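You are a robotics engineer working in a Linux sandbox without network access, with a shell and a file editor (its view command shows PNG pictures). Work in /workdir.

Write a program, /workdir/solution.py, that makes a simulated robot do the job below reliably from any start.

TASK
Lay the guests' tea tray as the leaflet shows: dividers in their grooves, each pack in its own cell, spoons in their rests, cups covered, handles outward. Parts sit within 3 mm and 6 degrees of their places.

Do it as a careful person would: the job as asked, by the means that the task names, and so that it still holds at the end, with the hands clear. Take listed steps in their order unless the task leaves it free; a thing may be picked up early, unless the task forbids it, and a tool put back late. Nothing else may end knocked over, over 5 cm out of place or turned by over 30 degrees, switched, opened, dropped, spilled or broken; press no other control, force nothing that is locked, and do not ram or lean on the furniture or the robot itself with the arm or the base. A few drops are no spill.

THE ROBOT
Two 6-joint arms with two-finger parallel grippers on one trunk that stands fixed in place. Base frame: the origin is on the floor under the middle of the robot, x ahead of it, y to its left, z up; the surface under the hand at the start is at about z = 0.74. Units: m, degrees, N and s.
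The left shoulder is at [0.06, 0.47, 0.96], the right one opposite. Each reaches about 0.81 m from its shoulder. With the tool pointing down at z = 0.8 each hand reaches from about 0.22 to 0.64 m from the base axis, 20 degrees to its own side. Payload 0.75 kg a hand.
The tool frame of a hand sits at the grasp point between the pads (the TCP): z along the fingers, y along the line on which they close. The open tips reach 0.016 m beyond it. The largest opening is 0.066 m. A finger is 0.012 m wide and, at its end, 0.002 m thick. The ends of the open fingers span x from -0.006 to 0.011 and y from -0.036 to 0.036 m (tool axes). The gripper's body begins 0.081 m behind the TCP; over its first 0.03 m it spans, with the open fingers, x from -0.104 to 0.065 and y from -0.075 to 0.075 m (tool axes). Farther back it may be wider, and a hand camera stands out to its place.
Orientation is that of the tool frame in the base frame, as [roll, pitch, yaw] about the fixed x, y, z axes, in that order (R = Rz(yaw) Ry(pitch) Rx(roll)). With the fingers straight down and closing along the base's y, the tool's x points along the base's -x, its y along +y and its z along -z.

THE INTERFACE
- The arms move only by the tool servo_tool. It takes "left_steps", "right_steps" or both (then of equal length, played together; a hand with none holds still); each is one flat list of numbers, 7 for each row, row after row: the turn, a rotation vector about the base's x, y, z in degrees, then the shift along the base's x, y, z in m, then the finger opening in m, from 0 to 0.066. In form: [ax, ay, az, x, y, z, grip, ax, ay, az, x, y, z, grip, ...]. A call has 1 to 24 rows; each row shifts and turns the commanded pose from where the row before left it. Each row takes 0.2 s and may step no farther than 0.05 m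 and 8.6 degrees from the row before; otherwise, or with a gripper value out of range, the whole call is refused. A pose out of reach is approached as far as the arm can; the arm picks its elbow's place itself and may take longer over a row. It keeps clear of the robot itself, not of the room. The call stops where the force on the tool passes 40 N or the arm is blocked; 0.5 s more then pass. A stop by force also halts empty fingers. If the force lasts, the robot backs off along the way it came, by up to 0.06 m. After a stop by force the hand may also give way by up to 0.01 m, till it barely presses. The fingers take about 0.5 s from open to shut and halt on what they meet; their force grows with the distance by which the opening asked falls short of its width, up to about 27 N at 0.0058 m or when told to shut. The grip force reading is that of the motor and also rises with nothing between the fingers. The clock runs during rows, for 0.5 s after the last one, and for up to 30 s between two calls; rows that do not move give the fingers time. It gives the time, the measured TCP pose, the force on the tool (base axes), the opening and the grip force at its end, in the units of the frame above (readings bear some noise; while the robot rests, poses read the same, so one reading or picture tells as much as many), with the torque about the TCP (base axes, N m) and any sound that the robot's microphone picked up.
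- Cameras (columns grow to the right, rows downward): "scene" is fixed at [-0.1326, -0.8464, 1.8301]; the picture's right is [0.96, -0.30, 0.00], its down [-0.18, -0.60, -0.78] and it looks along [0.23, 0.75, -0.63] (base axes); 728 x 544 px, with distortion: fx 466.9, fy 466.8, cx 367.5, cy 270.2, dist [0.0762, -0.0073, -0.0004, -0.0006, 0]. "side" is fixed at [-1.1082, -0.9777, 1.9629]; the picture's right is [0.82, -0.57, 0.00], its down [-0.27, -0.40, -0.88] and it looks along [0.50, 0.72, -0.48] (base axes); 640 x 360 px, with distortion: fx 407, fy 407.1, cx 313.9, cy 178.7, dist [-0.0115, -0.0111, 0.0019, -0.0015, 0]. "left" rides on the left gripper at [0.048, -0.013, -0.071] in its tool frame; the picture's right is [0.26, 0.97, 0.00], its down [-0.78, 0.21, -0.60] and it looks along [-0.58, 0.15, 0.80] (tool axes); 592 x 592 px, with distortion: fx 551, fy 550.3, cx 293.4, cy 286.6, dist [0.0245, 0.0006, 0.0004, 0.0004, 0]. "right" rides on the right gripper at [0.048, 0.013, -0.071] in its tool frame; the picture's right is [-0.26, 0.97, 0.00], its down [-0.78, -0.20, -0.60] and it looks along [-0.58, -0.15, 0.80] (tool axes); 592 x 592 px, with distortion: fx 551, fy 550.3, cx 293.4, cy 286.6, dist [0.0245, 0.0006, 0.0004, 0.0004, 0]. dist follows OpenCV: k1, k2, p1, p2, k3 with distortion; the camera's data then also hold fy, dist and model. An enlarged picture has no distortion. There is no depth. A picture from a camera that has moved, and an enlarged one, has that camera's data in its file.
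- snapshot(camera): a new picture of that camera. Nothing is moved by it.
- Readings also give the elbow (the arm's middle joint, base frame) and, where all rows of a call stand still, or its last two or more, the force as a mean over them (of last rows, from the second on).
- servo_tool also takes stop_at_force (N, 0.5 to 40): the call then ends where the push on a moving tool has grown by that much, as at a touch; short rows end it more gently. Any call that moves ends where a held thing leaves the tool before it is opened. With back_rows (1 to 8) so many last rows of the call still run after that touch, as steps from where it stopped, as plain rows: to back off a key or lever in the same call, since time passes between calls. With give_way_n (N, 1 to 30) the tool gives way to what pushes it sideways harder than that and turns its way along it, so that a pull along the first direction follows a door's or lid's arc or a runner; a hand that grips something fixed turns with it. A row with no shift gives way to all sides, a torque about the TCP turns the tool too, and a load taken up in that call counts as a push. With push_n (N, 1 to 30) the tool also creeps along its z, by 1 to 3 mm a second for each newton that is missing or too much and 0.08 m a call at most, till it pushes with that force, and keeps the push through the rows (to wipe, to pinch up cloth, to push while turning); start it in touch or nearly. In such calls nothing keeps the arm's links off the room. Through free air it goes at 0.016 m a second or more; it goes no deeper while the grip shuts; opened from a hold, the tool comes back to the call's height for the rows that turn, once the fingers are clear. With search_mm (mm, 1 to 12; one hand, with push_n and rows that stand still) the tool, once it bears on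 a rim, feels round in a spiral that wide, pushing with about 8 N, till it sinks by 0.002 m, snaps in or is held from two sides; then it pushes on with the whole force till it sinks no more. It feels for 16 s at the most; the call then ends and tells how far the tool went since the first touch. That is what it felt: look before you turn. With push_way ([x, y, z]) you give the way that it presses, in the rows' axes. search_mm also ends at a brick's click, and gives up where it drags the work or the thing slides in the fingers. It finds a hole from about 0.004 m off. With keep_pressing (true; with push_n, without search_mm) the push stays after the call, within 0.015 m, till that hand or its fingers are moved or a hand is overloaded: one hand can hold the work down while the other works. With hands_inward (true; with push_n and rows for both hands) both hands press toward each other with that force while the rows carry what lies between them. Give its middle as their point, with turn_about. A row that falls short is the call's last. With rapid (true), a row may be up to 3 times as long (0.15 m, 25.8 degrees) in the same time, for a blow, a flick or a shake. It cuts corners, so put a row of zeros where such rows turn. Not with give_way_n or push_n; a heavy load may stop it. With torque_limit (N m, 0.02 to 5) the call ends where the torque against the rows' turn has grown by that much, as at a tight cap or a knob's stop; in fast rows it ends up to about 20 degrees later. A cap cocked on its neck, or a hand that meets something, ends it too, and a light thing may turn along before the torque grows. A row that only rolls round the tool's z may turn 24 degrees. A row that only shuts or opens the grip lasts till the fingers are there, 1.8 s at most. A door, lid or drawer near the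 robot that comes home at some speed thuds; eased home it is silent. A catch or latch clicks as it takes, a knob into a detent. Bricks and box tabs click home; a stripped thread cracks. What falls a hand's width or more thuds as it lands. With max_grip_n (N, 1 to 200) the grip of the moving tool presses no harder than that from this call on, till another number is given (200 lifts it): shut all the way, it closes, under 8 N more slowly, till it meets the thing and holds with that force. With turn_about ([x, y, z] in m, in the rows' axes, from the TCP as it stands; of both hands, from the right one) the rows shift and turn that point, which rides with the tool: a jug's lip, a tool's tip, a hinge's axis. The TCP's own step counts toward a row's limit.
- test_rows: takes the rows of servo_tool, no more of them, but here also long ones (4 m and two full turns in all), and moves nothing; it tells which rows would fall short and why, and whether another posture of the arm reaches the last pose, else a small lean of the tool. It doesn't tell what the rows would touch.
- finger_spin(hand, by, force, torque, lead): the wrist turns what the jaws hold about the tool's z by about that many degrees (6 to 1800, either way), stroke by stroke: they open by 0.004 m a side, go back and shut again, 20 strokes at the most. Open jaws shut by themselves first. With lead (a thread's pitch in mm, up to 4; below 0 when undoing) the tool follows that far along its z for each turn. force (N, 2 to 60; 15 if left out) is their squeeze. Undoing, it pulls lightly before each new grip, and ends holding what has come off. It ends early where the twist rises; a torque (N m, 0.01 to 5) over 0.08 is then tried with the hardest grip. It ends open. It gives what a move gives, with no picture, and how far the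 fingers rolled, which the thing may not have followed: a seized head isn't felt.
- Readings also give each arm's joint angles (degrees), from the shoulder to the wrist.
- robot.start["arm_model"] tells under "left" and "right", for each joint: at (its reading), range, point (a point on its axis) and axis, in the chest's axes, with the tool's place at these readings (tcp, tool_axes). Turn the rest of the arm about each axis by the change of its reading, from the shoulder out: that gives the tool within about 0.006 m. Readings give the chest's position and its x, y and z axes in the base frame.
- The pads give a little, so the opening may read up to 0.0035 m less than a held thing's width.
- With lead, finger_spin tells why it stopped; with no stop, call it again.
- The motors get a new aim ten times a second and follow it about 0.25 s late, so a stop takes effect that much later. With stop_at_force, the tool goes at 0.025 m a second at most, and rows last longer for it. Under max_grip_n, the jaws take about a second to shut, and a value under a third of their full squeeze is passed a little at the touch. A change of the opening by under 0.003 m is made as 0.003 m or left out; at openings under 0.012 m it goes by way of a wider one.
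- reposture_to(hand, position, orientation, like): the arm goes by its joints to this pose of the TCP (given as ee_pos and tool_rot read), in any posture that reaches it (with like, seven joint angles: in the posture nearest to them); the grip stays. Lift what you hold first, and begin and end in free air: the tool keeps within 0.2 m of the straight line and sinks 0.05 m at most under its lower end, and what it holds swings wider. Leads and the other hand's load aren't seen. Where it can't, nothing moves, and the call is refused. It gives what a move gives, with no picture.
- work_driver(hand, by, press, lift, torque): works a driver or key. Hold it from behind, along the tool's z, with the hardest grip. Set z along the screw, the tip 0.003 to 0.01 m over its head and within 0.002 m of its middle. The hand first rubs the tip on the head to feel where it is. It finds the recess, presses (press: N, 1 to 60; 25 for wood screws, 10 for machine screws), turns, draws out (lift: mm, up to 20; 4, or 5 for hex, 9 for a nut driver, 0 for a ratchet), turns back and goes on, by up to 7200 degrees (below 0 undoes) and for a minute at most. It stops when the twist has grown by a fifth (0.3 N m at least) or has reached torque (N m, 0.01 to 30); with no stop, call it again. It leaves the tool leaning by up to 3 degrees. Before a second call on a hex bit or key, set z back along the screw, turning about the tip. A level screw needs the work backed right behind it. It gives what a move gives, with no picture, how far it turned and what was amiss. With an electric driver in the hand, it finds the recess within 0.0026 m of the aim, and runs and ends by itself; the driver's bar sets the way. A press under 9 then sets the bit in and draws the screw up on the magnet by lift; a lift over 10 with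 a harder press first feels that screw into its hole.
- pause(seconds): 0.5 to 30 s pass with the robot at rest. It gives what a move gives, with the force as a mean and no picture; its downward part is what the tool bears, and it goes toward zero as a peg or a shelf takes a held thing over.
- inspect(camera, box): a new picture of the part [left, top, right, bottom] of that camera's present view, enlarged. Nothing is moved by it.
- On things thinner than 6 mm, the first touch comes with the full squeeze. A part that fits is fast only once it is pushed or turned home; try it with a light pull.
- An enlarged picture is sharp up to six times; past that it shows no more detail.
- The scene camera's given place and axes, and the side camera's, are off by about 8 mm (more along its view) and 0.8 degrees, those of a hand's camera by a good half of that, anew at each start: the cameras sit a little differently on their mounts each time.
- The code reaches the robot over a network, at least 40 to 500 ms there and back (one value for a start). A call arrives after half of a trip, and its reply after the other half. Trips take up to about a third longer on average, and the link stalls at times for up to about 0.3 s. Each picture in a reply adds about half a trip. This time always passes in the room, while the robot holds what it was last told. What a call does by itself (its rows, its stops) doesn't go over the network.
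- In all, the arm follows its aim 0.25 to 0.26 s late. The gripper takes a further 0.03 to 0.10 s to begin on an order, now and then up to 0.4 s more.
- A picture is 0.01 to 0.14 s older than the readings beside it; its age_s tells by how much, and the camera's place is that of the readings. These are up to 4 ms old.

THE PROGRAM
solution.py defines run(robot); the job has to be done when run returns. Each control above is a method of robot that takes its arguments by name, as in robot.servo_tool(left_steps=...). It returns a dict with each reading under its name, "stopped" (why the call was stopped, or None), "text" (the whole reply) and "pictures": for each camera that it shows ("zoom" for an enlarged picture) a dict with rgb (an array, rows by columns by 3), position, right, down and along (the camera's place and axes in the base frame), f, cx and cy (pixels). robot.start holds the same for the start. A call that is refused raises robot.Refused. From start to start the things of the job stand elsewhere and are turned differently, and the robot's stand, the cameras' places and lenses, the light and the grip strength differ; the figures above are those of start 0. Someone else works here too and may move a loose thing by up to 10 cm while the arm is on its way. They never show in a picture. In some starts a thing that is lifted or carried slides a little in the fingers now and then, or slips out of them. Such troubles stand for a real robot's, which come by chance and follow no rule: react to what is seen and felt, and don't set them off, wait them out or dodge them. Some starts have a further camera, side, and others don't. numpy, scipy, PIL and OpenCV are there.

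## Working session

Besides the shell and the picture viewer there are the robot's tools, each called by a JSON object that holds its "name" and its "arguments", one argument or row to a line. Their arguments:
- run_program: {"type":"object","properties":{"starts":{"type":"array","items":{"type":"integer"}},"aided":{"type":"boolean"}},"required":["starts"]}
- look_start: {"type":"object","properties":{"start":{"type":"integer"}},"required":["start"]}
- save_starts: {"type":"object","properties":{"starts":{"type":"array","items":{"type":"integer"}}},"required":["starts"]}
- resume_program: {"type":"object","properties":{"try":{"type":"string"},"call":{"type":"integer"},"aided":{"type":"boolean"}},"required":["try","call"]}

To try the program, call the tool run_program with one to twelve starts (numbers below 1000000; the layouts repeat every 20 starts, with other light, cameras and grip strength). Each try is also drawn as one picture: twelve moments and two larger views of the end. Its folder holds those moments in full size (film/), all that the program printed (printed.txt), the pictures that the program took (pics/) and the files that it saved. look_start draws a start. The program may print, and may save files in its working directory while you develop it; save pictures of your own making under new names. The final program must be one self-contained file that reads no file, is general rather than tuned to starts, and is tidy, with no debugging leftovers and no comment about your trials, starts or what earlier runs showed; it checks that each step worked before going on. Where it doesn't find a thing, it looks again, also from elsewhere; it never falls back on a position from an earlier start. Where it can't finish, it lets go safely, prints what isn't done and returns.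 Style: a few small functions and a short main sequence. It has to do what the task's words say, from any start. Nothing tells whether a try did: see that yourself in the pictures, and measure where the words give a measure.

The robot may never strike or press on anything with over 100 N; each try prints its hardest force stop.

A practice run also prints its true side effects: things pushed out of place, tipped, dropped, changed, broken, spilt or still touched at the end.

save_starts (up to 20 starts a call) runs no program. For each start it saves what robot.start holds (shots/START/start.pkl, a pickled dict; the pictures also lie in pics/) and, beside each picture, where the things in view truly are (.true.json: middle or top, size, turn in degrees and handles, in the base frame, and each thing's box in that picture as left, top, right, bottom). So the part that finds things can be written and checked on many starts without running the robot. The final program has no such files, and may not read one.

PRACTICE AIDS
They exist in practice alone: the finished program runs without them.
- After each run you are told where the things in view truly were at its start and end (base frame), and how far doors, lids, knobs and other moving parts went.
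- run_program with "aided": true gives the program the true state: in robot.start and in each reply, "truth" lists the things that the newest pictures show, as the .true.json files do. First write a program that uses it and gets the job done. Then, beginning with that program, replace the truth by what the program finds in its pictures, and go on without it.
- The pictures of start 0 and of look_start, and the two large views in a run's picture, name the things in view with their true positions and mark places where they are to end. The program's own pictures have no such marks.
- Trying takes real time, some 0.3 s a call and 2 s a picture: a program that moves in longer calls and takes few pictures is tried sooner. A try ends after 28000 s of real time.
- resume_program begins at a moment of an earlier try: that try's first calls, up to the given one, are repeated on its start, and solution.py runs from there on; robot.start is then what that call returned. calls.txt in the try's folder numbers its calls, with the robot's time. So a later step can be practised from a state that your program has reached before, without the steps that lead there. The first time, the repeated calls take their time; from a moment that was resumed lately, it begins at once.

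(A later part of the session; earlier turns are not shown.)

```bash
cd /workdir && cat src/d_arm.py src/e_look.py src/f_calibrate.py
```

```text
# ---------------------------------------------------------------- the arms

PLAY = np.array([0.13, 0.8, 0.42, 0.2, 0.2, 0.2])
ERROR_SPREAD = np.r_[2, 2, 2, 2, 2, 4, spread((0.4, 0.4, 0.01), 2), spread(0.3, 0.7)]


def sag(q):
    """How far the motors' aims have to lie from the joint angles q to bear the arm's weight."""
    reach = UPPER * np.sin(np.radians(q[..., 1] + BEND)) + FORE * np.sin(np.radians(q[..., 1] + q[..., 2]))
    return np.multiply.outer(reach, (0, -1.9, 0, 0, 0, 0)) + (0, -0.3, -0.35, 0, 0, 0)


class Trouble(Exception):
    """A step did not work out. What stands round the given poses has to be looked at anew."""

    def __init__(self, text, *poses):
        super().__init__(text)
        self.poses = poses


class Arm:
    """One arm. Its methods take and give true poses; the calibration links them to the motors' readings."""

    def __init__(self, robot, side):
        self.robot, self.side, self.errors = robot, side, np.zeros(18)
        self.take(robot.start)
        self.aim, self.adrift, self.wrist, self.gap = self.read, True, self.angles[3:], OPEN
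        self.bias, self.partner = np.zeros(6), None
        self.lens = View(robot.start["pictures"][side])
        self.mount = self.given_mount = inv(self.read) @ self.lens.read
        self.lens.mask(fingers(66), self.read, 2 * MM)

    def take(self, reply):
        """Keeps a reply's readings; the joint angles and the tool's pose refine each other."""
        read = pose(Rotation.from_euler("xyz", reply[self.side + "_tool_rot"], degrees=True).as_matrix(), reply[self.side + "_ee_pos"])
        q, weight = np.delete(reply[self.side + "_joint angles"], 2), 1 / spread(1, 1)
        back = inv(forward(self.side, q))
        J = np.array([untwist(back @ T) for T in forward(self.side, q + 0.01 * np.eye(6))]) * 100 * weight
        self.angles = q + np.linalg.solve(J @ J.T + np.eye(6), J @ (untwist(back @ read) * weight))
        self.read, self.width = forward(self.side, self.angles), reply[self.side + "_width"]
        self.force = np.array(reply[self.side + "_ft_force"])

    def base(self, errors):
        return shift(*shoulder(self.side)) @ twist(errors[6:12]) @ shift(*-shoulder(self.side))

    def true(self, read, errors=None):
        e = self.errors if errors is None else errors
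        return self.base(e) @ forward(self.side, inverse(self.side, read) + e[:6]) @ twist(e[12:])

    def solve(self, T):
        """Motor angles for true tool poses."""
        return inverse(self.side, inv(self.base(self.errors)) @ T @ inv(twist(self.errors[12:]))) - self.errors[:6]

    @property
    def tool(self):
        return self.true(self.read)

    def look(self, closely_at=None):
        """A view by the hand's camera, enlarged if points are given."""
        if closely_at is None:
            view = View(self.robot.snapshot(camera=self.side)["pictures"][self.side])
        else:
            pixels = self.lens.project(moved(inv(self.tool), closely_at))
            half = np.clip(np.ptp(pixels, axis=0).max() / 2, 50, 200)
            middle = np.clip((pixels.min(0) + pixels.max(0)) / 2, half, len(self.lens.rgb) - half)
            box = np.int32([middle - half, middle + half]).ravel().tolist()
            view = View(self.robot.inspect(camera=self.side, box=box)["pictures"]["zoom"])
        view.arm, view.tool_read = self, view.read @ inv(self.given_mount)
        view.pose = self.camera(view)
        view.mask(fingers(round(self.width / MM)), view.pose @ inv(self.mount), 1 * MM)
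        keep("view", self.side, view.pose, self.width, self.tool)  #D
        return view

    def camera(self, view, errors=None):
        return self.true(view.tool_read, errors) @ self.mount

    def jump(self, T):
        """Goes by the joints to an absolute pose, which also fixes the pose that later rows start from."""
        q = self.solve(T) + sag(self.solve(T))
        T = forward(self.side, q)
        rot, position = Rotation.from_matrix(T[:3, :3]).as_euler("xyz", degrees=True).round(1), T[:3, 3].round(4)
        with contextlib.suppress(self.robot.Refused):
            self.take(self.robot.reposture_to(hand=self.side, position=position.tolist(), orientation=rot.tolist(), like=np.insert(q, 2, 0).tolist()))
            self.aim = pose(Rotation.from_euler("xyz", rot, degrees=True).as_matrix(), position)
            self.adrift, self.wrist, self.bias = False, q[3:], np.zeros(6)

    def row(self, T):
        """The row that takes the commanded pose toward T, rounded so that the wrist keeps its place; and whether it arrives."""
        spin = np.degrees(untwist(T @ inv(self.aim))[:3])
        share = min(1, 8.45 / (norm(spin) + 1e-9), 0.0495 / (norm((T - self.aim)[:3, 3]) + 1e-9))
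        spin = (share * spin).round(1)
        R = Rotation.from_rotvec(spin, degrees=True).as_matrix() @ self.aim[:3, :3]
        step = (share * (T - self.aim)[:3, 3] + (share == 1) * HAND * (R[:, 2] - T[:3, 2])).round(4)
        self.aim = pose(R, self.aim[:3, 3] + step)
        return [float(v) for v in (*spin, *step, self.gap)], share == 1

    def send(self, poses, **options):
        """Plays commanded poses, one a row."""
        while poses:
            rows = []
            while poses and len(rows) < 24 * 7:
                row, arrives = self.row(poses[0])
                rows, poses = rows + row, poses[int(arrives):]
            reply = self.robot.servo_tool(**{self.side + "_steps": rows}, **options)
            self.take(reply)
            self.partner.take(reply)
            if reply["stopped"]:
                self.aim, self.adrift, self.partner.adrift = self.read, True, True
                raise Trouble(reply["stopped"], self.tool)
            if "out of reach" in reply["text"]:
                note("SHORT", [line for line in reply["text"].splitlines() if "out of reach" in line])  #D
                self.aim, self.adrift = forward(self.side, self.angles + sag(self.angles)), True

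    def follow(self, legs, pace=1.0, touching=False):
        """Goes along legs of motor angles, taking up each joint's play. In free air it also learns from its lag."""
        poses, way = [], [self.angles]
        for waypoints in legs:
            way = np.vstack([way[-1], waypoints])
            steps = np.diff(way, axis=0)
            leads = self.lead(way[1:], np.sign(steps) * (abs(steps) > 0.05), touching)
            aims = np.minimum(way + np.vstack([leads[0], leads]), np.add(JOINT_HIGH, (5, 0.9, 5, 5, 4, 5)))
            poses, self.wrist = poses + eased(self.side, aims, pace), aims[-1, 3:]
        self.send(poses)
        if not touching:
            self.learn((0.3, 0.8, 0.6, 0.2, 0.2, 0.2) * (abs(steps[-1]) > PLAY) * np.clip(way[-1] - self.angles, -1.5, 1.5))

    def lead(self, q, directions, touching):
        """How far the aims have to run ahead of the joints. Seeking touch, the shoulder must not fall short."""
        bias = np.maximum(self.bias, np.where(np.arange(6) == 1, 0.1, -np.inf)) if touching else self.bias
        return sag(q) + bias + PLAY * directions

    def learn(self, change):
        self.bias = np.clip(self.bias + change, -0.7, 0.5)

    def move(self, T, pace=0.5, touching=False):
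        self.follow([self.solve(T)], pace, touching)

    def steps_to(self, point, target):
        """The turns of waist, shoulder and elbow that take a point of the tool to a target, and the way each makes up."""
        here, *near = moved(self.true(forward(self.side, self.angles + 0.01 * np.eye(4, 6, -1))), point[None])[:, 0]
        J = 100 * (np.array(near) - here)
        steps = np.linalg.solve(J.T, target - here)
        return steps, steps * [norm(J[0]), norm(J[1]), norm(np.cross(J[2], unit(J[1])))]

    def nudge(self, steps, touching=False):
        """Turns waist, shoulder and elbow a little. The wrist, which moves in jerks, keeps its aim."""
        steps = np.clip(steps, -1.5, 1.5)
        goal = self.angles[:3] + steps
        lead = self.lead(self.angles, np.r_[np.where(steps != 0, np.sign(steps), (0, 0.6, 0)), 0, 0, 0], touching)[:3]
        self.send([forward(self.side, np.r_[goal + lead, self.wrist])])
        if not touching:
            self.learn(np.r_[0.35 * (steps != 0) * np.clip(goal - self.angles[:3], -0.4, 0.4), 0, 0, 0])

    def trim(self, point, target, tolerance, height=0.0, tries=10):
        """Lines a point of the tool up with a target, so that the shoulder alone would lower it there from a height."""
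        for _ in range(tries):
            steps, ways = self.steps_to(point, target)
            steps[1], ways[1] = steps[1] * (1 - height / ways[1]), (ways[1] - height) * tolerance / (1.4 * MM)
            if (abs(ways) < tolerance).all():
                break
            self.nudge(steps * (abs(ways) > 0.7 * tolerance))
        note("   trim", _, ways * 1e3, self.bias[:3])  #D

    def dip(self, point, target, depth, more=0.0):
        """Lowers a point of the tool with the shoulder alone, to a depth beyond a target and some degrees more."""
        steps, ways = self.steps_to(point, target)
        self.nudge(np.array([0, steps[1] * (1 + depth / ways[1]) + more, 0]), touching=True)

    def set_gap(self, gap, **options):
        self.gap = gap
        self.send([self.aim], **options)


def eased(side, way, pace):
    """Row poses along a line of joint angles, slow at both ends."""
    way = interp1d(np.linspace(0, 1, len(way)), way, axis=0)
    T = forward(side, way(np.linspace(0, 1, 70)))
    spin = Rotation.from_matrix(T[1:, :3, :3] @ T[:-1, :3, :3].swapaxes(1, 2)).magnitude()
    length = np.r_[0, np.maximum(norm(np.diff(T[:, :3, 3], axis=0)) / 0.048, np.degrees(spin) / 8.2).cumsum()] / pace
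    count = int(length[-1]) + 2 - (length[-1] < 0.4)
    speeds = np.minimum(1, np.minimum(np.arange(count) + 0.5, count - np.arange(count) - 0.5))
    return list(forward(side, way(np.interp(np.r_[0, speeds.cumsum()] / speeds.sum() * length[-1], length, np.linspace(0, 1, 70)))))

# ---------------------------------------------------------------- choosing where to look from

def grid(xs, ys, step, z=0.0):
    x, y = np.meshgrid(np.arange(*xs, step), np.arange(*ys, step), indexing="ij")
    return np.stack([x, y, np.full_like(x, z)], -1)


@functools.cache
def outlooks(side):
    """Tool poses high above everything on the table, in all manner of directions."""
    u = np.random.default_rng(0).uniform((-40, 0.2, 0.94, -45, -25, -180), (80, 0.58, 1.16, 30, 25, 180), (3200, 6)).T
    T = (shift(*shoulder(side)[:2]) @ turn("z", SIGN[side] * u[0]) @ shift(u[1], 0, u[2])
         @ turn("x", u[4]) @ turn("y", 180 - u[3]) @ turn("z", u[5]))
    hand, q = moved(T, PALM.corners), inverse(side, T)
    safe = (hand[..., 2].min(1) > 0.94) & (hand[..., 0].max(1) < 0.66) & (T[:, 0, 3] > 0.2)
    return T[safe & (slack(q) > 8) & (abs(q[:, 3]) < 60) & (q[:, 4] > 30)]


def best_outlook(arm, points, earlier, near):
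    """The tool pose that adds most to what the earlier views show of the points."""
    T = outlooks(arm.side)
    cameras, lens = T @ arm.mount, arm.lens
    rays = cameras[:, None, :3, 3] - points
    worth = lens.shows(lens.project(moved(lens.pose @ inv(cameras), points))) * unit(rays)[..., 2] * np.minimum(1, near / norm(rays))
    for view in earlier:
        apart = norm(unit(rays) - unit(view.pose[:3, 3] - points))
        worth = worth * np.where(view.shows(view.project(points)), np.clip(apart, 0.15, 0.55), 1)
    effort = abs(arm.solve(T) - arm.angles).max(1)
    return T[(worth.sum(1) / (1 + effort / 400)).argmax()]


def spine(side, q):
    """Points along the forearm and the hand."""
    elbow, wrist, tool = (T[..., :3, 3] for T in links(side, q))
    return np.concatenate([np.linspace(elbow, wrist, 5, axis=-2), np.linspace(wrist, tool, 4, axis=-2)], -2)


def best_vantage(arm, things, others, earlier):
    """The tool pose, well clear of the other arm, that best shows some things round a spot from a new side."""
    spot, view = things[0][1][:3, 3], copy.copy(arm.lens)
    T = outlooks(arm.side)
    T = T[view.shows(view.project(moved(inv(T), spot + 0.05 * np.r_[np.eye(3), -np.eye(3)]))).all(1)]
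    ways = spine(arm.side, np.linspace(arm.angles, arm.solve(T), 7)[1:])
    gaps = norm(ways[..., None, :] - spine(arm.partner.side, arm.partner.angles)).min((0, 2, 3))
    T, worth = T[gaps > min(0.24, gaps.max() - MM)][:250], []
    for view.pose in T @ arm.mount:
        ray = view.pose[:3, 3] - spot
        samples = [(norm(moved(at, view.outline(shape, at, others + things[:k] + things[k + 1:])[0]) - spot) < 0.08).sum()
                   for k, (shape, at, _) in enumerate(things)]
        novelty = np.prod([min(norm(unit(ray) - unit(other.pose[:3, 3] - spot)), 0.9) ** 2 for other in earlier])
        worth.append(np.sqrt(np.prod(samples) / max(norm(ray), 0.4)) * novelty)
    return T[np.argmax(worth / (1 + abs(arm.solve(T) - arm.angles).max(1) / 400))]



# ---------------------------------------------------------------- calibration

AREA = (0.2, 0.76), (-0.56, 0.72)
STAGES = ((12, 8, 5, 3, 2), spread(2, 10)), ((6, 4, 2, 1), spread(1, 4)), ((2, 1, 1), spread(0.5, 2))


def calibrate_camera(arm, views):
    """Finds the camera's seat from the fingers' outline, and its colour cast from the table."""
    still = copy.copy(views[0])
    still.rgb = np.minimum(np.sort([view.rgb for view in views], 0)[-2], 110)
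    still.pose, still.blind = arm.given_mount, 0 * still.blind
    shadow = copy.copy(still)
    _, bright = cv2.threshold(cv2.GaussianBlur(still.rgb.max(2), (0, 0), 1), 0, 90, cv2.THRESH_OTSU)
    shadow.rgb = cv2.cvtColor(cv2.GaussianBlur(bright, (0, 0), 1), cv2.COLOR_GRAY2RGB)
    fits = [fit(fingers(66), shift(*start), [shadow], (12, 8, 5, 3, 2, 1), spread(0.4, 5))
            for start in itertools.product((-7 * MM, 0, 7 * MM), repeat=3)]
    T, score, _ = fit(fingers(66), max(fits, key=lambda f: f[1])[0], [still], (2, 1, 1), spread(0.1, 2))
    note("mount", max(f[1] for f in fits), score, dp(np.eye(4), T))  #D
    arm.mount = inv(T) @ arm.given_mount
    arm.lens.pose = arm.mount
    arm.lens.mask(fingers(66), np.eye(4), 1 * MM)
    tints = []
    for view in views:
        view.pose, view.blind = arm.camera(view), arm.lens.blind
        pixels = view.project(grid((0.3, 0.7), (-0.5, 0.6), 0.01, TABLE))
        u, v = pixels[view.shows(pixels)].astype(int).T
        tints.append(cv2.blur(view.rgb, (5, 5))[v, u] + 1.0)
    tints = np.vstack(tints)
    tints = tints[tints[:, 1] > 30] / tints[tints[:, 1] > 30, 1:2]
    arm.cast = np.float32(np.median(tints[tints[:, 0] < np.percentile(tints[:, 0], 35)], 0) / (0.83, 1, 0.84))


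def align_views(arms, views):
    """Rough joint offsets: those with which all views show the wood in the same places."""
    points = grid(*AREA, 0.012, TABLE + 0.014)

    def disagreement(x, woods):
        values = []
        for view, wood in zip(views, woods):
            view.arm.errors = np.pad(x.reshape(-1, 6)[arms.index(view.arm)], (0, 12))
            view.pose = view.arm.camera(view)
            values.append(cv2.remap(wood, np.float32(view.project(points) / 2), None, cv2.INTER_LINEAR))
        wood, seen = np.moveaxis(values, -1, 0)
        mean = wood.sum(0) / (seen.sum(0) + 1e-3)
        return np.r_[(wood - mean * seen).ravel(), x / np.tile(ERROR_SPREAD[:6], 2)]

    x = np.zeros(12)
    for blur in (12, 5):
        woods = []
        for view in views:
            seen = np.pad(view.blind[16:-16:2, 16:-16:2] == 0, 8)
            woods.append(cv2.GaussianBlur(np.float32(np.dstack([view.coloured("wood") & seen, seen])), (0, 0), blur))
        for _ in range(5):
            r = disagreement(x, woods)
            J = np.array([disagreement(x + 0.2 * e, woods) - r for e in np.eye(12)]).T / 0.2
            x = x - np.linalg.solve(J.T @ J, J.T @ r)
    disagreement(x, woods)


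def find_slab(views, shape, ys, yaws, taken=()):
    """The pose on the table at which a wooden slab best covers the wood, and the table lies round it."""
    step, points = 0.005, grid(*AREA, 0.005, TABLE + 0.014)
    evidence = np.float32(votes(views, "wood", points) - votes(views, "table", points))
    for other, T in taken:
        evidence[other.depth(moved(inv(T), points - (0, 0, 0.01)).reshape(-1, 3)).reshape(evidence.shape) > 0] = -0.3
    best = []
    for yaw in yaws:
        local = moved(turn("z", -yaw), grid((-0.25, 0.251), (-0.25, 0.251), step))[..., :2]
        outside = (abs(local) - shape.corners[:, :2].max(0)).max(-1)
        template = np.float32(np.clip(-outside / step, -1, 1) * np.where(abs(outside) < 0.02, 1, 0.3 * (outside < 0)))
        match = cv2.filter2D(evidence, -1, template, borderType=cv2.BORDER_CONSTANT)
        match[(points[..., 1] < ys[0]) | (points[..., 1] > ys[1])] = -np.inf
        best.append((match.max(), yaw, *points.reshape(-1, 3)[match.argmax(), :2]))
    _, yaw, x, y = max(best)
    return shift(x, y, TABLE) @ turn("z", yaw)


def find_fixtures(views):
    """Rough poses of the tray, the board with the rack and the board with the spoons."""
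    T = find_slab(views, TRAY, (-0.15, 0.27), range(0, 180, 3))
    found = [(TRAY, max(T, T @ turn("z", 180), key=lambda T: sum(fit(TRAY, T, [view], *STAGES[0])[1] for view in views)))]
    for shape, ys in ((RACK_BOARD, (0.2, 0.7)), (SPOON_BOARD, (-0.55, -0.05))):
        found.append((shape, find_slab(views, shape, ys, range(-135, -45, 3), found)))
    return found


def bundle(arms, views, fixtures, reaches, freedom):
    """Fits the fixtures in each view, then the arms' errors and the fixtures' poses to all these fits. Gives the misfit too."""
    sightings = []
    for view, (k, (shape, T)) in itertools.product(views, enumerate(fixtures)):
        seen, score, information = fit_about(shape, T, [view], reaches, freedom)
        if score > 0.25:
            doubt = inv(information - np.diag(0.99 * freedom ** -2.0)) * 4 + np.diag(spread(0.1, 0.4) ** 2)
            sightings.append((views.index(view), k, inv(seen) @ view.pose, np.linalg.cholesky(inv(doubt)).T))

    def state(x):
        for arm, errors in zip(arms, x[:36].reshape(2, 18)):
            arm.errors = errors * ERROR_SPREAD
        for view in views:
            view.pose = view.arm.camera(view)
        return [(shape, shift(dx / 100, dy / 100) @ T @ turn("z", yaw)) for (shape, T), (dx, dy, yaw) in zip(fixtures, x[36:].reshape(-1, 3))]

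    def misfit(x):
        poses = state(x)
        return np.array([root @ untwist(back @ inv(views[i].pose) @ poses[k][1]) for i, k, back, root in sightings])

    x = np.r_[np.ravel([arm.errors / ERROR_SPREAD for arm in arms]), np.zeros(3 * len(fixtures))]
    prior = np.diag(np.where(np.arange(len(x)) < 36, 1, 0.01))
    r = misfit(x)
    J = np.stack([misfit(x + 0.01 * e) - r for e in np.eye(len(x))], -1) / 0.01
    for scale in (100, 30, 10, 5, 3, 3, 3):
        weighted = J / (1 + (norm(r) / scale) ** 2)[:, None, None]
        x = x - np.linalg.solve(np.einsum("nij,nik->jk", weighted, J) + prior, np.einsum("nij,ni->j", weighted, r) + prior @ x)
        r = misfit(x)
    return state(x), np.median(norm(r))
```

```bash
cd /workdir && cat src/g_find.py src/h_plan.py
```

```text
# ---------------------------------------------------------------- finding the parts

class Kind:
    """What parts of one kind share.

    rests: the ways it can lie. twins: its symmetry. squeeze: the grip's force. rim: how far it goes into its place.
    holds: grips as width, frames whose y is the closing line, the point pinched (millimetres) and a cost.
    """

    def __init__(self, shape, rests, twins, squeeze, rim, holds):
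        self.shape, self.twins, self.squeeze, self.rim, self.holds = shape, np.array(twins), squeeze, rim * MM, holds
        low, high = shape.corners.min(0), shape.corners.max(0)
        self.middle, self.thin = np.array([0, 0, high[2] / 2]), min(high - low) < 6 * MM
        self.rests = np.array(rests) @ shift(*-self.middle)
        self.rests[:, 2, 3] -= moved(self.rests, shape.corners)[..., 2].min(1)
        cloud = np.random.default_rng(0).uniform(low, high, (1500, 3))
        self.inside = cloud[shape.depth(cloud) > 0][:120]


UPRIGHT, HALF_TURNS, ANY_TURN = np.eye(4), turn("z", [0, 180]), turn("z", range(0, 360, 15))
ALONG, ACROSS = turn("z", [0]), turn("z", [90])
DIVIDERS = Kind(DIVIDER, turn("y", [90]), [*HALF_TURNS, *HALF_TURNS @ shift(z=48 * MM) @ turn("y", 180)], 27, 30,
                [(56.5, ALONG, (0, 0, 41), 0), (56.5, ALONG, (0, 0, 44), 0.5), (3.7, ACROSS, (0, 0, 41), 3)])
PACKS = Kind(PACK, [UPRIGHT, turn("y", 90), turn("x", 90)], HALF_TURNS, 20, 48,
             [(48, ALONG, (0, 0, 50), 0), (48, ALONG, (0, 0, 58), 0.3), (48, ALONG, (0, 0, 33), 0.5),
              (32, ACROSS, (0, 0, 52), 1), (32, ACROSS, (0, 0, 60), 1.3)])
BOTTLES = Kind(BOTTLE, turn("y", [0, 90]), ANY_TURN, 27, 10, [(52.2, ALONG, (0, 0, 85), 0), (30, ALONG, (0, 0, 135), 2)])
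MILKS = Kind(MILK, turn("y", [0, 80, 180]), ANY_TURN, 14, 10, [(34.5, ALONG, (0, 0, 19), 0), (34.5, ALONG, (0, 0, 23), 0.4)])
SPOONS = Kind(SPOON, turn("y", [0, 180, 90, 270]), [UPRIGHT], 27, 6,
              [*[(9, ACROSS @ HALF_TURNS, (0, y, 3), cost) for y, cost in ((0, 0), (-10, 0.2), (-22, 0.8))],
               (3, turn("x", [90, 270]), (0, 0, 1.5), 3)])
CUPS = Kind(CUP, turn("x", [0, 90, 180]) @ turn("z", [0, -33, 0]), [UPRIGHT], 27, 10, [(60, ANY_TURN, (0, 0, 52), 0)])
COVERS = Kind(COVER, turn("y", [0, 140]), ANY_TURN, 27, 6, [(16, ALONG, (0, 0, 22), 0), (16, ALONG, (0, 0, 25), 0.5), (62, ALONG, (0, 0, 7), 8)])

Step = collections.namedtuple("Step", "names kind colours side places")


def places(*rows):
    return [shift(x * MM, y * MM, z * MM) @ turn("z", yaw) for x, y, z, yaw in rows]


STEPS = [  # the leaflet's steps; places in the tray's frame
    Step(["divider"] * 3, DIVIDERS, ["wood"] * 3, "left", places(*[(x, 76, 20, 0) for x in (-114, -76, -38)])),
    Step(["green tea", "breakfast tea", "coffee", "sugar"], PACKS, ["green", "red", "purple", "yellow"], "left",
         places(*[(x, 76, 20, 0) for x in (-133, -95, -57, -19)])),
    Step(["bottle"], BOTTLES, ["blue and white"], "right", places((110, 68, 10, 0))),
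    Step(["milk"] * 2, MILKS, ["blue and white"] * 2, "left", places((0, -18, 10, 0), (0, -78, 10, 0))),
    Step(["spoon"] * 2, SPOONS, ["white"] * 2, "right", places((-50, -45.5, 32, 0), (50, -45.5, 32, 0))),
    Step(["cup"] * 2, CUPS, ["white"] * 2, "right", places((-108, -40, 10, 180), (108, -40, 10, 0))),
    Step(["cover"] * 2, COVERS, ["teal"] * 2, "right", places((-108, -40, 70, 0), (108, -40, 70, 0)))]


def likely_spots(kind, colour, views, points, others):
    """Where a patch of the colour and of about the part's size stands out, the clearest first."""
    spots, size = [], np.sqrt(kind.inside[:, :2].var(0).mean()) / 0.005
    for rest in kind.rests[:2]:
        height, capped = moved(rest, kind.inside)[:, 2].max(), colour == "blue and white" and rest[2, 2] == 1
        share = np.float32(votes(views, "blue" if capped else colour, points + (0, 0, height * (1 if capped else 0.6))))
        contrast = cv2.GaussianBlur(share, (0, 0), 0.7 * size) - cv2.GaussianBlur(share, (0, 0), 2 * size)
        peaks = (contrast == cv2.dilate(contrast, np.ones((7, 7)))) & (contrast > 0.04)
        spots += zip(contrast[peaks] * (1 + capped), points[peaks])
    kept = []
    for _, spot in sorted(spots, key=lambda s: -s[0]):
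        taken = any(shape.depth(moved(inv(T), spot + np.outer((0.01, 0.025), (0, 0, 1)))).max() > -4 * MM for shape, T, _ in others)
        if not taken and all(norm(spot - other) > 0.012 for other in kept):
            kept.append(spot)
    return kept


def apart(kind, A, B):
    """How far the shape moves from one pose to another, its symmetry aside."""
    return norm(moved(A @ kind.twins, kind.inside[:30]) - moved(B, kind.inside[:30])).mean(-1).min()


def distinct(kind, poses):
    kept = []
    for T in poses:
        if all(apart(kind, T, other) > 3 * MM for other in kept):
            kept.append(T)
    return kept


def best_views(views, point, count):
    """Near views of a point, from directions well apart."""
    views, chosen = [v for v in views if v.shows(v.project(point + 0.015 * np.r_[np.eye(3), -np.eye(3)])).all()], []
    while views and len(chosen) < count:
        rays = np.array([view.pose[:3, 3] - point for view in chosen + views])
        gaps = norm(unit(rays[len(chosen):, None]) - unit(rays[:len(chosen)])).min(1, initial=1)
        chosen.append(views.pop(np.argmax((0.15 + gaps) / norm(rays[len(chosen):]))))
    return chosen


def turned_to_handle(T, views, others):
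    def likeness(T):
        edges = fit(CUP_HANDLE, T, views, (1.5,), spread((0.1, 0.1, 3), 0.1), [*others, (CUP, T, -2 * MM)])[1]
        return edges + 0.5 * votes(views, "white", moved(T, CUP_HANDLE.corners[::6])).mean()
    return max(T @ turn("z", range(0, 360, 8)), key=likeness)


def turned_to_label(T, views, others):
    """A pack bears its lettering on the upper half of its narrow faces."""
    def lettering(T):
        total = 0.0
        for view, s in itertools.product(views, (-1, 1)):
            face = T @ shift(y=s * 24 * MM) @ turn("x", 90)
            points, eye = moved(face, grid((-0.012, 0.0121), (0.037, 0.0591), 0.001)), view.pose[:3, 3]
            hidden = any(shape.hides(moved(inv(at), points[::6, ::6].reshape(-1, 3)), moved(inv(at), eye[None])[0], 0).any() for shape, at, _ in others)
            if unit(eye - face[:3, 3]) @ T[:3, 1] * s > 0.15 and view.shows(view.project(points)).all() and not hidden:
                patch = cv2.remap(view.rgb, np.float32(view.project(points)), None, cv2.INTER_LINEAR).mean(2)
                total += (patch - cv2.blur(patch, (7, 1))).std() / (patch.mean() + 10)
        return total
    return max(T, T @ shift(z=66 * MM) @ turn("x", 180), key=lettering)


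def scored(kind, colour, views, T, others):
    """A pose's score from its edges and its colour, and the pose itself with its handle or label turned right."""
    if kind is CUPS:
        T = turned_to_handle(T, views, others)
    if kind is PACKS:
        T = turned_to_label(T, views, others)
    T, edges, _ = fit(kind.shape, T, views, (2, 1, 1), spread(4, 3), others)
    return edges * np.sqrt(votes(views, colour, moved(T, kind.inside)).mean()), T


def identify(kind, colour, all_views, spot, others):
    """The score and the pose of a part that rests on level ground near a spot."""
    views = best_views(all_views, spot + kind.middle / 2, 5)
    if len(views) < 2:
        return 0.0, None
    stencils = [view.stencil(colour) for view in views]
    poses = distinct(kind, (shift(*spot) @ turn("z", range(0, 360, 30))[:, None] @ kind.rests).reshape(-1, 4, 4))
    plain = fit(kind.shape, poses[0], views, (8, 6, 4), spread(4, 6), others)[0]
    for pictures, reaches, count in ((stencils, (10, 7, 4), 10), (stencils, (4, 2), 6), (views, (4, 2, 1, 1), 1)):
        fits = sorted((fit(kind.shape, T, pictures, reaches, spread(6, 6), others) for T in poses), key=lambda f: -f[1])
        poses = distinct(kind, [f[0] for f in fits])[:count] + [plain]
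    return scored(kind, colour, best_views(all_views, spot + kind.middle / 2, 9), poses[0], others)


def strange_edges(views, points):
    """For each point, how well pairs of views agree that an edge lies there which nothing known accounts for."""
    values, seen = np.swapaxes([view.sample(view.maps["strange"], points) for view in views], 0, 1)
    return (values.sum(0) ** 2 - (values ** 2).sum(0)) / (seen.sum(0) * (seen.sum(0) - 1) + 3)


def likely_poses(kind, colour, views, terrain, area):
    """Poses of any height and tilt in which a part's sharp edges meet strange ones: random throws, then climbing."""
    step, rng = 2.5 * MM, np.random.default_rng(0)
    layers = [grid(*area, step, TABLE + z) for z in np.arange(-2 * step, 0.12, step)]
    free = np.pad(np.dstack([terrain.lack(p[..., None, :], 0) < 4 * MM for p in layers])[1:-1, 1:-1, 1:-1], 1)
    edges = np.float32(free * np.dstack([strange_edges(views, p) for p in layers]))
    tint = np.float32(free * np.dstack([votes(views, colour, p) for p in layers]))
    rims = rng.permutation(kind.shape.edges[kind.shape.edges[:, 12] > 0, :3])[:48]
    probes = np.float32((np.r_[rims, kind.inside[:12]] - kind.middle) / step)

    def scores(x, field):
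        at = probes @ np.float32(Rotation.from_quat(x[:, :4]).as_matrix()).swapaxes(1, 2) + np.float32(x[:, None, 4:] + 0.5)
        at = np.ravel_multi_index(np.int32(at).T, field.shape, mode="clip")
        return field.take(at[:48]).mean(0) * np.sqrt(tint.take(at[48:]).mean(0) + 0.1)

    soft, odds, throws = gaussian_filter(edges, 1.2), np.float64(edges ** 2 * (gaussian_filter(tint, 2) + 0.05)).ravel() + 1e-12, []
    for _ in range(20):
        R, anchors = Rotation.random(20000, rng), rng.choice(edges.size, 20000, p=odds / odds.sum())
        x = np.c_[R.as_quat(), np.transpose(np.unravel_index(anchors, edges.shape)) - R.apply(rng.choice(probes[:48], len(R)))]
        throws.append(x[scores(x, soft).argsort()[-40:]])
    x = np.vstack(throws)
    for field, stride in ((soft, 1.5), (soft, 0.7), (gaussian_filter(edges, 0.6), 0.4)):
        best = scores(x, field)
        for _ in range(50):
            y = x + stride * rng.uniform(size=(len(x), 1)) * rng.normal(size=x.shape) * np.repeat((0.04, 1), (4, 3))
            new = scores(y, field)
            x, best = np.where((new > best)[:, None], y, x), np.maximum(new, best)
    poses = []
    while len(x) and len(poses) < 12:
        top = x[best.argmax()]
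        poses.append(pose(Rotation.from_quat(top[:4]).as_matrix(), layers[0][0, 0] + step * top[4:]) @ shift(*-kind.middle))
        x, best = (values[norm(x[:, 4:] - top[4:]) > 3] for values in (x, best))
    return poses


def best_of_look_alikes(kind, views, T, others):
    """The best fit from all the turns of a pose that show much the same outline."""
    turns = [*turn("y", range(0, 360, 30)), *turn("z", 180) @ turn("y", range(0, 360, 30)), turn("x", 90), turn("z", 90)]
    poses = distinct(kind, T @ shift(*kind.middle) @ turns @ shift(*-kind.middle))
    return max((fit(kind.shape, T, views, (8, 5, 3, 2, 1, 1), spread(8, 4), others) for T in poses), key=lambda f: f[1])[0]


# ---------------------------------------------------------------- grips, obstacles and plans

PINCH, TIP_CORNERS = np.array([4.5, 0, 8]) * MM, np.array([(-0.3, 0, 17), (9.5, 0, 17)]) * MM
BACK, SPARE, CARRY_COST = 0.07, 11, 4.0
MARGINS, BEYOND_EDGE = (1, 3, 6, 10, 16), 0.002

Grips = collections.namedtuple("Grips", "tool width cost press")
Carry = collections.namedtuple("Carry", "cost arm start grip width press end settle")


def skin(hulls, step):
    """Points spread over the surfaces of convex pieces."""
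    points = []
    for hull in hulls:
        planes = ConvexHull(hull).equations
        axes = [np.linspace(a, b, int((b - a) / step) + 2) for a, b in zip(hull.min(0), hull.max(0))]
        p = np.stack(np.meshgrid(*axes), -1).reshape(-1, 3)
        p = p[abs((p @ planes[:, :3].T + planes[:, 3]).max(1)) < 0.7 * step]
        for _ in range(8):
            beyond = p @ planes[:, :3].T + planes[:, 3]
            p = p - planes[beyond.argmax(1), :3] * beyond.max(1)[:, None]
        points.append(p)
    return np.vstack(points)


@functools.cache
def hand(gap):
    """Points on the hand with its fingers this many millimetres apart."""
    hulls = fingers(gap).hulls
    return np.vstack([skin(hulls[::2], 6 * MM), skin(hulls[1::2], 14 * MM), skin(PALM.hulls, 22 * MM)])


def opening(width):
    return min(66, round(width + SPARE))


@functools.cache
def grips(kind):
    """Tool poses in the part's frame at which the hand clears the part.

    A thin part that lies flat is taken with the very tips, which are then pressed down on the ground.
    """
    rows = []
    for (width, frames, point, cost), lean in itertools.product(kind.holds, range(-176, 184, 8)):
        for G in shift(*np.multiply(point, MM)) @ frames @ turn("y", 180 + lean) @ shift(*-PINCH):
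            points = hand(opening(width))
            if (kind.shape.depth(moved(G, points)) < np.where(points[:, 2] > -0.04, -1 * MM, -5 * MM)).all():
                rows.append((G, width, cost, 0))
                for rest in kind.rests if kind.thin else ():
                    lack = 1.5 * MM - moved(rest @ G, TIP_CORNERS)[:, 2].min()
                    if lack > 0 and tilt(rest @ G) > 130:
                        rows.append((shift(*lack * rest[2, :3]) @ G, width, cost + 1, 3 * MM))
    return Grips(*map(np.array, zip(*rows)))


def cells(points):
    return np.clip((points[..., :2] - np.array(AREA)[:, 0]) / MM, 0, np.ptp(AREA, axis=1) / MM - 2).round().astype(np.int32)


def paint(heights, things):
    for hull in sorted((moved(T, hull) for shape, T in things for hull in shape.hulls), key=lambda h: h[:, 2].max()):
        cv2.fillConvexPoly(heights, cv2.convexHull(cells(hull)[:, ::-1]), hull[:, 2].max())
    return heights


def disc(radius):
    return cv2.getStructuringElement(cv2.MORPH_ELLIPSE, (2 * radius + 1,) * 2)


def bare_ground(views, things):
    """Heights without the job's things: whatever else is not seen to be table counts as an obstacle."""
    points = grid(*AREA, 4 * MM, TABLE)
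    size = np.round(np.ptp(AREA, axis=1)[::-1] / MM).astype(int)
    unknown = cv2.resize(np.float32(votes(views, "table", points)), size) < 0.2
    known = cv2.dilate(paint(np.zeros(unknown.shape, np.float32), things), disc(12)) > 0
    x = AREA[0][0] + np.arange(size[1])[:, None] * MM
    other = cv2.morphologyEx(np.uint8(unknown & ~known), cv2.MORPH_OPEN, disc(9))
    front = percentile_filter((x * other * (x < 0.33)).max(0), 65, 400)
    return np.float32(TABLE + np.where(x <= front, BEYOND_EDGE, other * np.interp(x, (0.7, 0.8), (0.022, 0.12))))


class Terrain:
    """The heights of all that stands on the table, and the same grown by each margin."""

    def __init__(self, ground, things, shunned=()):
        self.heights, self.shunned = paint(ground.copy(), things), shunned
        self.grown = np.array([cv2.dilate(self.heights, disc(m)) + np.float32(m * MM) for m in MARGINS])

    def lack(self, points, level):
        """How far a set of points would have to rise to keep a margin from everything."""
        at = cells(points)
        return (self.grown[level, at[..., 0], at[..., 1]] - points[..., 2]).max(-1)

    def supports(self, area, step):
        """A grid of points on whatever a thing would come to lie on."""
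        points = grid(*area, step)
        at = cells(points)
        points[..., 2] = percentile_filter(self.heights[at[..., 0], at[..., 1]], 65, round(0.025 / step))
        return points

    def crowding(self, tools, points):
        """The cost of the hand's nearness to other things (its tips may come nearest) and to poses that have failed."""
        level, cost = np.digitize(-points[:, 2], (0.0, 0.05)), np.zeros(len(tools))
        for first in range(0, len(tools), 200):
            body = moved(tools[first:first + 200], points)
            passed = sum(self.lack(body, level + k) < 0 for k in range(3))
            cost[first:first + 200] = np.array([np.inf, 1.2, 0.3, 0])[passed]
        return cost + sum(3 * np.exp(-((tools - T) ** 2 @ (3, 3, 3, 1000)).sum(1)) for T in self.shunned)

    def level_spots(self, tray, radius, spacing):
        """Places where a part of this radius (millimetres) can stand for a while, densest between the arms."""
        heights = self.heights[::3, ::3].copy()
        for x, y, r in RECESSES:
            cv2.circle(heights, cells(moved(tray, np.array([[x, y, 0]]) * MM))[0, ::-1] // 3, r // 3 + 1, 0, -1)
        low, high = cv2.erode(heights, disc(radius // 3)), cv2.dilate(heights, disc(radius // 3 + 2))
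        level = (high - low < MM) & (abs(high[..., None] - (TABLE, BOARD, TABLE + 0.02)) < 0.5 * MM).any(-1)
        points = np.c_[np.argwhere(level) * 3 * MM + np.array(AREA)[:, 0], high[level]]
        points = points[(points[:, 0] > 0.26) & (points[:, 0] < 0.58) & (abs(points[:, 1]) < 0.5)]
        spots = []
        while len(points):
            spots.append(points[norm(points[:, :2] - (0.3, 0)).argmin()])
            points = points[norm(points - spots[-1]) > spacing * (1 + 6 * abs(spots[-1][1]))]
        return shift(*np.reshape(spots, (-1, 3)).T)


def body_gap(tools):
    """The hand's distance from the beam on which the arms stand."""
    return norm(np.maximum(moved(tools, PALM.corners)[..., ::2] - (0.14, 0.8), 0)).min(-1)


def reach_cost(arm, tools):
    """The cost of the arm's posture at each tool pose: infinite where it cannot work there."""
    lean = 180 - tilt(tools)
    near = (lean < 62) & (norm(tools[..., :3, 3] - HAND * tools[..., :3, 2] - shoulder(arm.side)) < UPPER + FORE + 0.02)
    T, cost = tools[near], np.full(lean.shape, np.inf, np.float32)
    q = arm.solve(T)
    room = np.min([slack(q), slack(arm.solve(T @ shift(z=-BACK))), slack(arm.solve(shift(z=0.05) @ T)) + 4], 0)
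    posture = 8 / (np.maximum(room, 0) + 2) + (q[:, 3] / 90) ** 2 + 0.4 * (q[:, 5] / 120) ** 2
    cost[near] = np.where((room > 1) & (body_gap(T) > 0.062), (lean[near] / 35) ** 2 + posture, np.inf)
    return cost


def possible_stops(kind, start, vacant, tray, terrain):
    """Poses in which a part can be put down on its way: vacant places of its kind, and level ground."""
    stops = [T @ turn("z", yaw) for T in vacant for yaw in (range(0, 360, 30) if kind is CUPS else [0])]
    stops = [T for T in stops if kind is not CUPS or terrain.lack(moved(T, CUP_HANDLE.corners), 1) < 0]
    for rest in kind.rests[:1 if tilt(start) < 45 else 2 + (kind is PACKS)]:
        yaws = range(0, 360 // len(kind.twins) if rest[2, 2] == 1 else 360, 30)
        radius = int(np.percentile(norm(moved(rest, kind.inside)[:, :2]), 75) / MM)
        spots = terrain.level_spots(tray, min(radius, 24), 0.02 if len(yaws) == 1 else 0.035)
        poses = (spots[:, None] @ turn("z", yaws) @ rest).reshape(-1, 4, 4)
        stops += list(poses[terrain.lack(moved(poses, skin(kind.shape.hulls, 8 * MM)), 1) < 4.5 * MM])
    return stops


def cheapest_way(picks, puts):
    """The cheapest chain of carries from pose 0 to pose 1, as its cost and rows of arm, grip, from and to."""
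    to_go = np.where(np.arange(picks.shape[1]) == 1, 0, np.inf).astype(np.float32)
    for _ in range(4):
        onward = puts + to_go[:, None]
        totals = (picks + onward.min(1, keepdims=True)).swapaxes(0, 1)
        to_go = totals.min((1, 2)) + CARRY_COST
        to_go[1] = 0
    way, here = [], 0
    while here != 1 and len(way) < 4:
        a, g = np.unravel_index(totals[here].argmin(), totals[here].shape)
        way.append((a, g, here, onward[a, :, g].argmin()))
        here = way[-1][-1]
    return to_go[0] - CARRY_COST, way


def slants(kind, start):
    """The poses in which a part may be let go so that it drops flat, with their costs in a place and on the ground.

    A spoon or a cover that lies upside down is stood on its end, right side up, and left to topple.
    """
    rolls = (0, -12, 12, -24, 24, -48, 48) if kind is SPOONS else (0,)
    rows = [(shift(z=abs(roll) * MM / 12) @ turn("y", roll), *[(roll / 18) ** 2] * 2) for roll in rolls]
    if tilt(start) > 75 and kind in (SPOONS, COVERS):
        radius, angle, yaws = (0.058, 75, HALF_TURNS) if kind is SPOONS else (0.025, 40, ANY_TURN[::4])
        rows += [(T @ shift(y=-radius, z=2 * MM) @ turn("x", angle) @ shift(y=radius) @ inv(T), np.inf, 8) for T in yaws]
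    return map(np.array, zip(*rows))


def plan_carry(arms, kind, start, goal, stops, terrain):
    """The first carry on the cheapest way to the goal, which may lead over stops to change grip or hand."""
    grip, (aslant, in_place, on_ground) = grips(kind), slants(kind, start)
    poses = np.array([start, goal, *stops])[:, None, None] @ aslant[:, None] @ kind.twins
    costs = np.array([[reach_cost(arm, T[:, :, None] @ grip.tool) for T in poses] for arm in arms])
    costs += grip.cost + np.where(poses[:, :1, 0, 2, 3] < TABLE + 0.03, on_ground, in_place)[..., None, None]
    picks, puts, checked = costs[:, :, 0].min(2), costs.min((2, 3)), set()
    brink = np.r_[0, 0, np.interp(poses[2:, 0, 0, 0, 3], (0.27, 0.33), (3, 0))].astype(np.float32)
    while True:
        cost, way = cheapest_way(picks, puts + brink[:, None])
        fresh = {(a, s) for a, _, *ends in way for s in ends} - checked
        if np.isinf(cost) or not fresh:
            break
        for a, s in fresh:
            for width in set(grip.width):
                usable = np.isfinite(costs[a, s]) & (grip.width == width)
                costs[a, s][usable] += terrain.crowding((poses[s, :, :, None] @ grip.tool)[usable], hand(opening(width)))
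            picks[a, s], puts[a, s] = costs[a, s, 0].min(0), costs[a, s].min((0, 1))
        checked |= fresh
    a, g, _, s = way[0]
    roll, twin = divmod(costs[a, s, :, :, g].argmin(), len(kind.twins))
    return Carry(cost, arms[a], poses[0, 0, costs[a, 0, 0, :, g].argmin()], grip.tool[g], grip.width[g], grip.press[g],
                 poses[s, roll, twin], inv(aslant[roll]))


def route(arm, goal, terrain, body):
    """Legs to a tool pose: up, across as low as is safe, and down. It swerves from tall things and the table's edge."""
    k, ways = np.arange(24), []
    elbow, wrist, read = links(arm.side, np.linspace(arm.angles, arm.solve(goal), len(k)))
    straight, forearm = arm.true(read), np.linspace(elbow[:, :3, 3], wrist[:, :3, 3], 16, axis=1) - (0, 0, 0.04)
    points = np.hstack([moved(straight, body), forearm])
    for swerve in (0, -0.15, 0.15, -0.3, 0.3, -0.45, 0.45):
        aside = np.outer(swerve * np.sin(np.pi * k / k[-1]), np.cross((0, 0, 1), (goal - arm.tool)[:3, 3]))
        lack = terrain.lack(points + aside[:, None], -1) + 4 * MM
        aside[:, 2] = (lack - 0.012 * (abs(k - k[:, None]) - 1).clip(0)).max(1).clip(0)
        tools = shift(*aside.T) @ straight
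        q = np.unwrap(np.vstack([arm.angles, arm.solve(tools)]), period=360, axis=0)[1:]
        risks = tools[:, 2, 3] + 2 * (0.32 - tools[:, 0, 3]).clip(0) + 20 * (0.06 - body_gap(tools)).clip(0) + 0.1 * (2 - slack(q)).clip(0)
        ways.append((risks.mean() + 0.03 * abs(swerve), aside[[0, -1], 2], np.clip(q, JOINT_LOW, JOINT_HIGH)))
    _, (up, down), across = min(ways, key=lambda way: way[0])
    rise = [*arm.solve(shift(z=np.linspace(0, up, 4)[1:-1]) @ arm.tool).clip(JOINT_LOW, JOINT_HIGH), across[0]]
    fall = arm.solve(shift(z=np.linspace(down, 0, 4)[1:]) @ goal)
    return [rise][:int(up > 0)] + [across[1:]] + [fall][:int(down > 0)]


def tray_costs(arms, trays):
    """How awkward the whole job is for each pose of the tray, if each step's parts come from its usual side."""
    total = np.zeros(len(trays))
    for step in STEPS:
        tools = np.array(step.places)[:, None, None] @ step.kind.twins[:, None] @ grips(step.kind).tool[grips(step.kind).cost < 2]
        steep = 180 - tilt(tools[0]) < (58 if step.kind is DIVIDERS else 45 if len(step.kind.twins) < 5 else 30)
        cost = {arm.side: np.array([reach_cost(arm, T @ tools[:, steep]).min(1) for T in trays]) for arm in arms}
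        own = cost.pop(step.side)
        over = cost.popitem()[1] + CARRY_COST + (own.min(1, keepdims=True) if step.kind.thin else 2)
        total += np.minimum(np.minimum(own, over), 40).sum(1)
    return total


def better_tray_pose(arms, tray, terrain):
    """Where to draw the tray so that the arms reach its places; it stays if little is gained."""
    outline, trays, prices = skin(TRAY.hulls[:1], 10 * MM) * (1, 1, 0), [tray], [0]
    for dx, dy in itertools.product(np.arange(0, -0.24, -0.015), np.arange(-0.12, 0.121, 0.015)):
        way, length = shift(*np.linspace((0, 0), (dx, dy), 10)[2:].T) @ tray, np.hypot(dx, dy)
        at = cells(moved(way, outline))
        free = (terrain.grown[1, at[..., 0], at[..., 1]] < TABLE + 0.006).all()
        overhang = (terrain.heights[at[-1, :, 0], at[-1, :, 1]] > TABLE + MM).mean()
        if length > 0.03 and free and overhang < 0.1:
            trays.append(way[-1])
            prices.append(3 + 2 * (length > 0.048) + 15 * length + 100 * overhang)
    return trays[np.argmin(tray_costs(arms, trays) + prices)]
```

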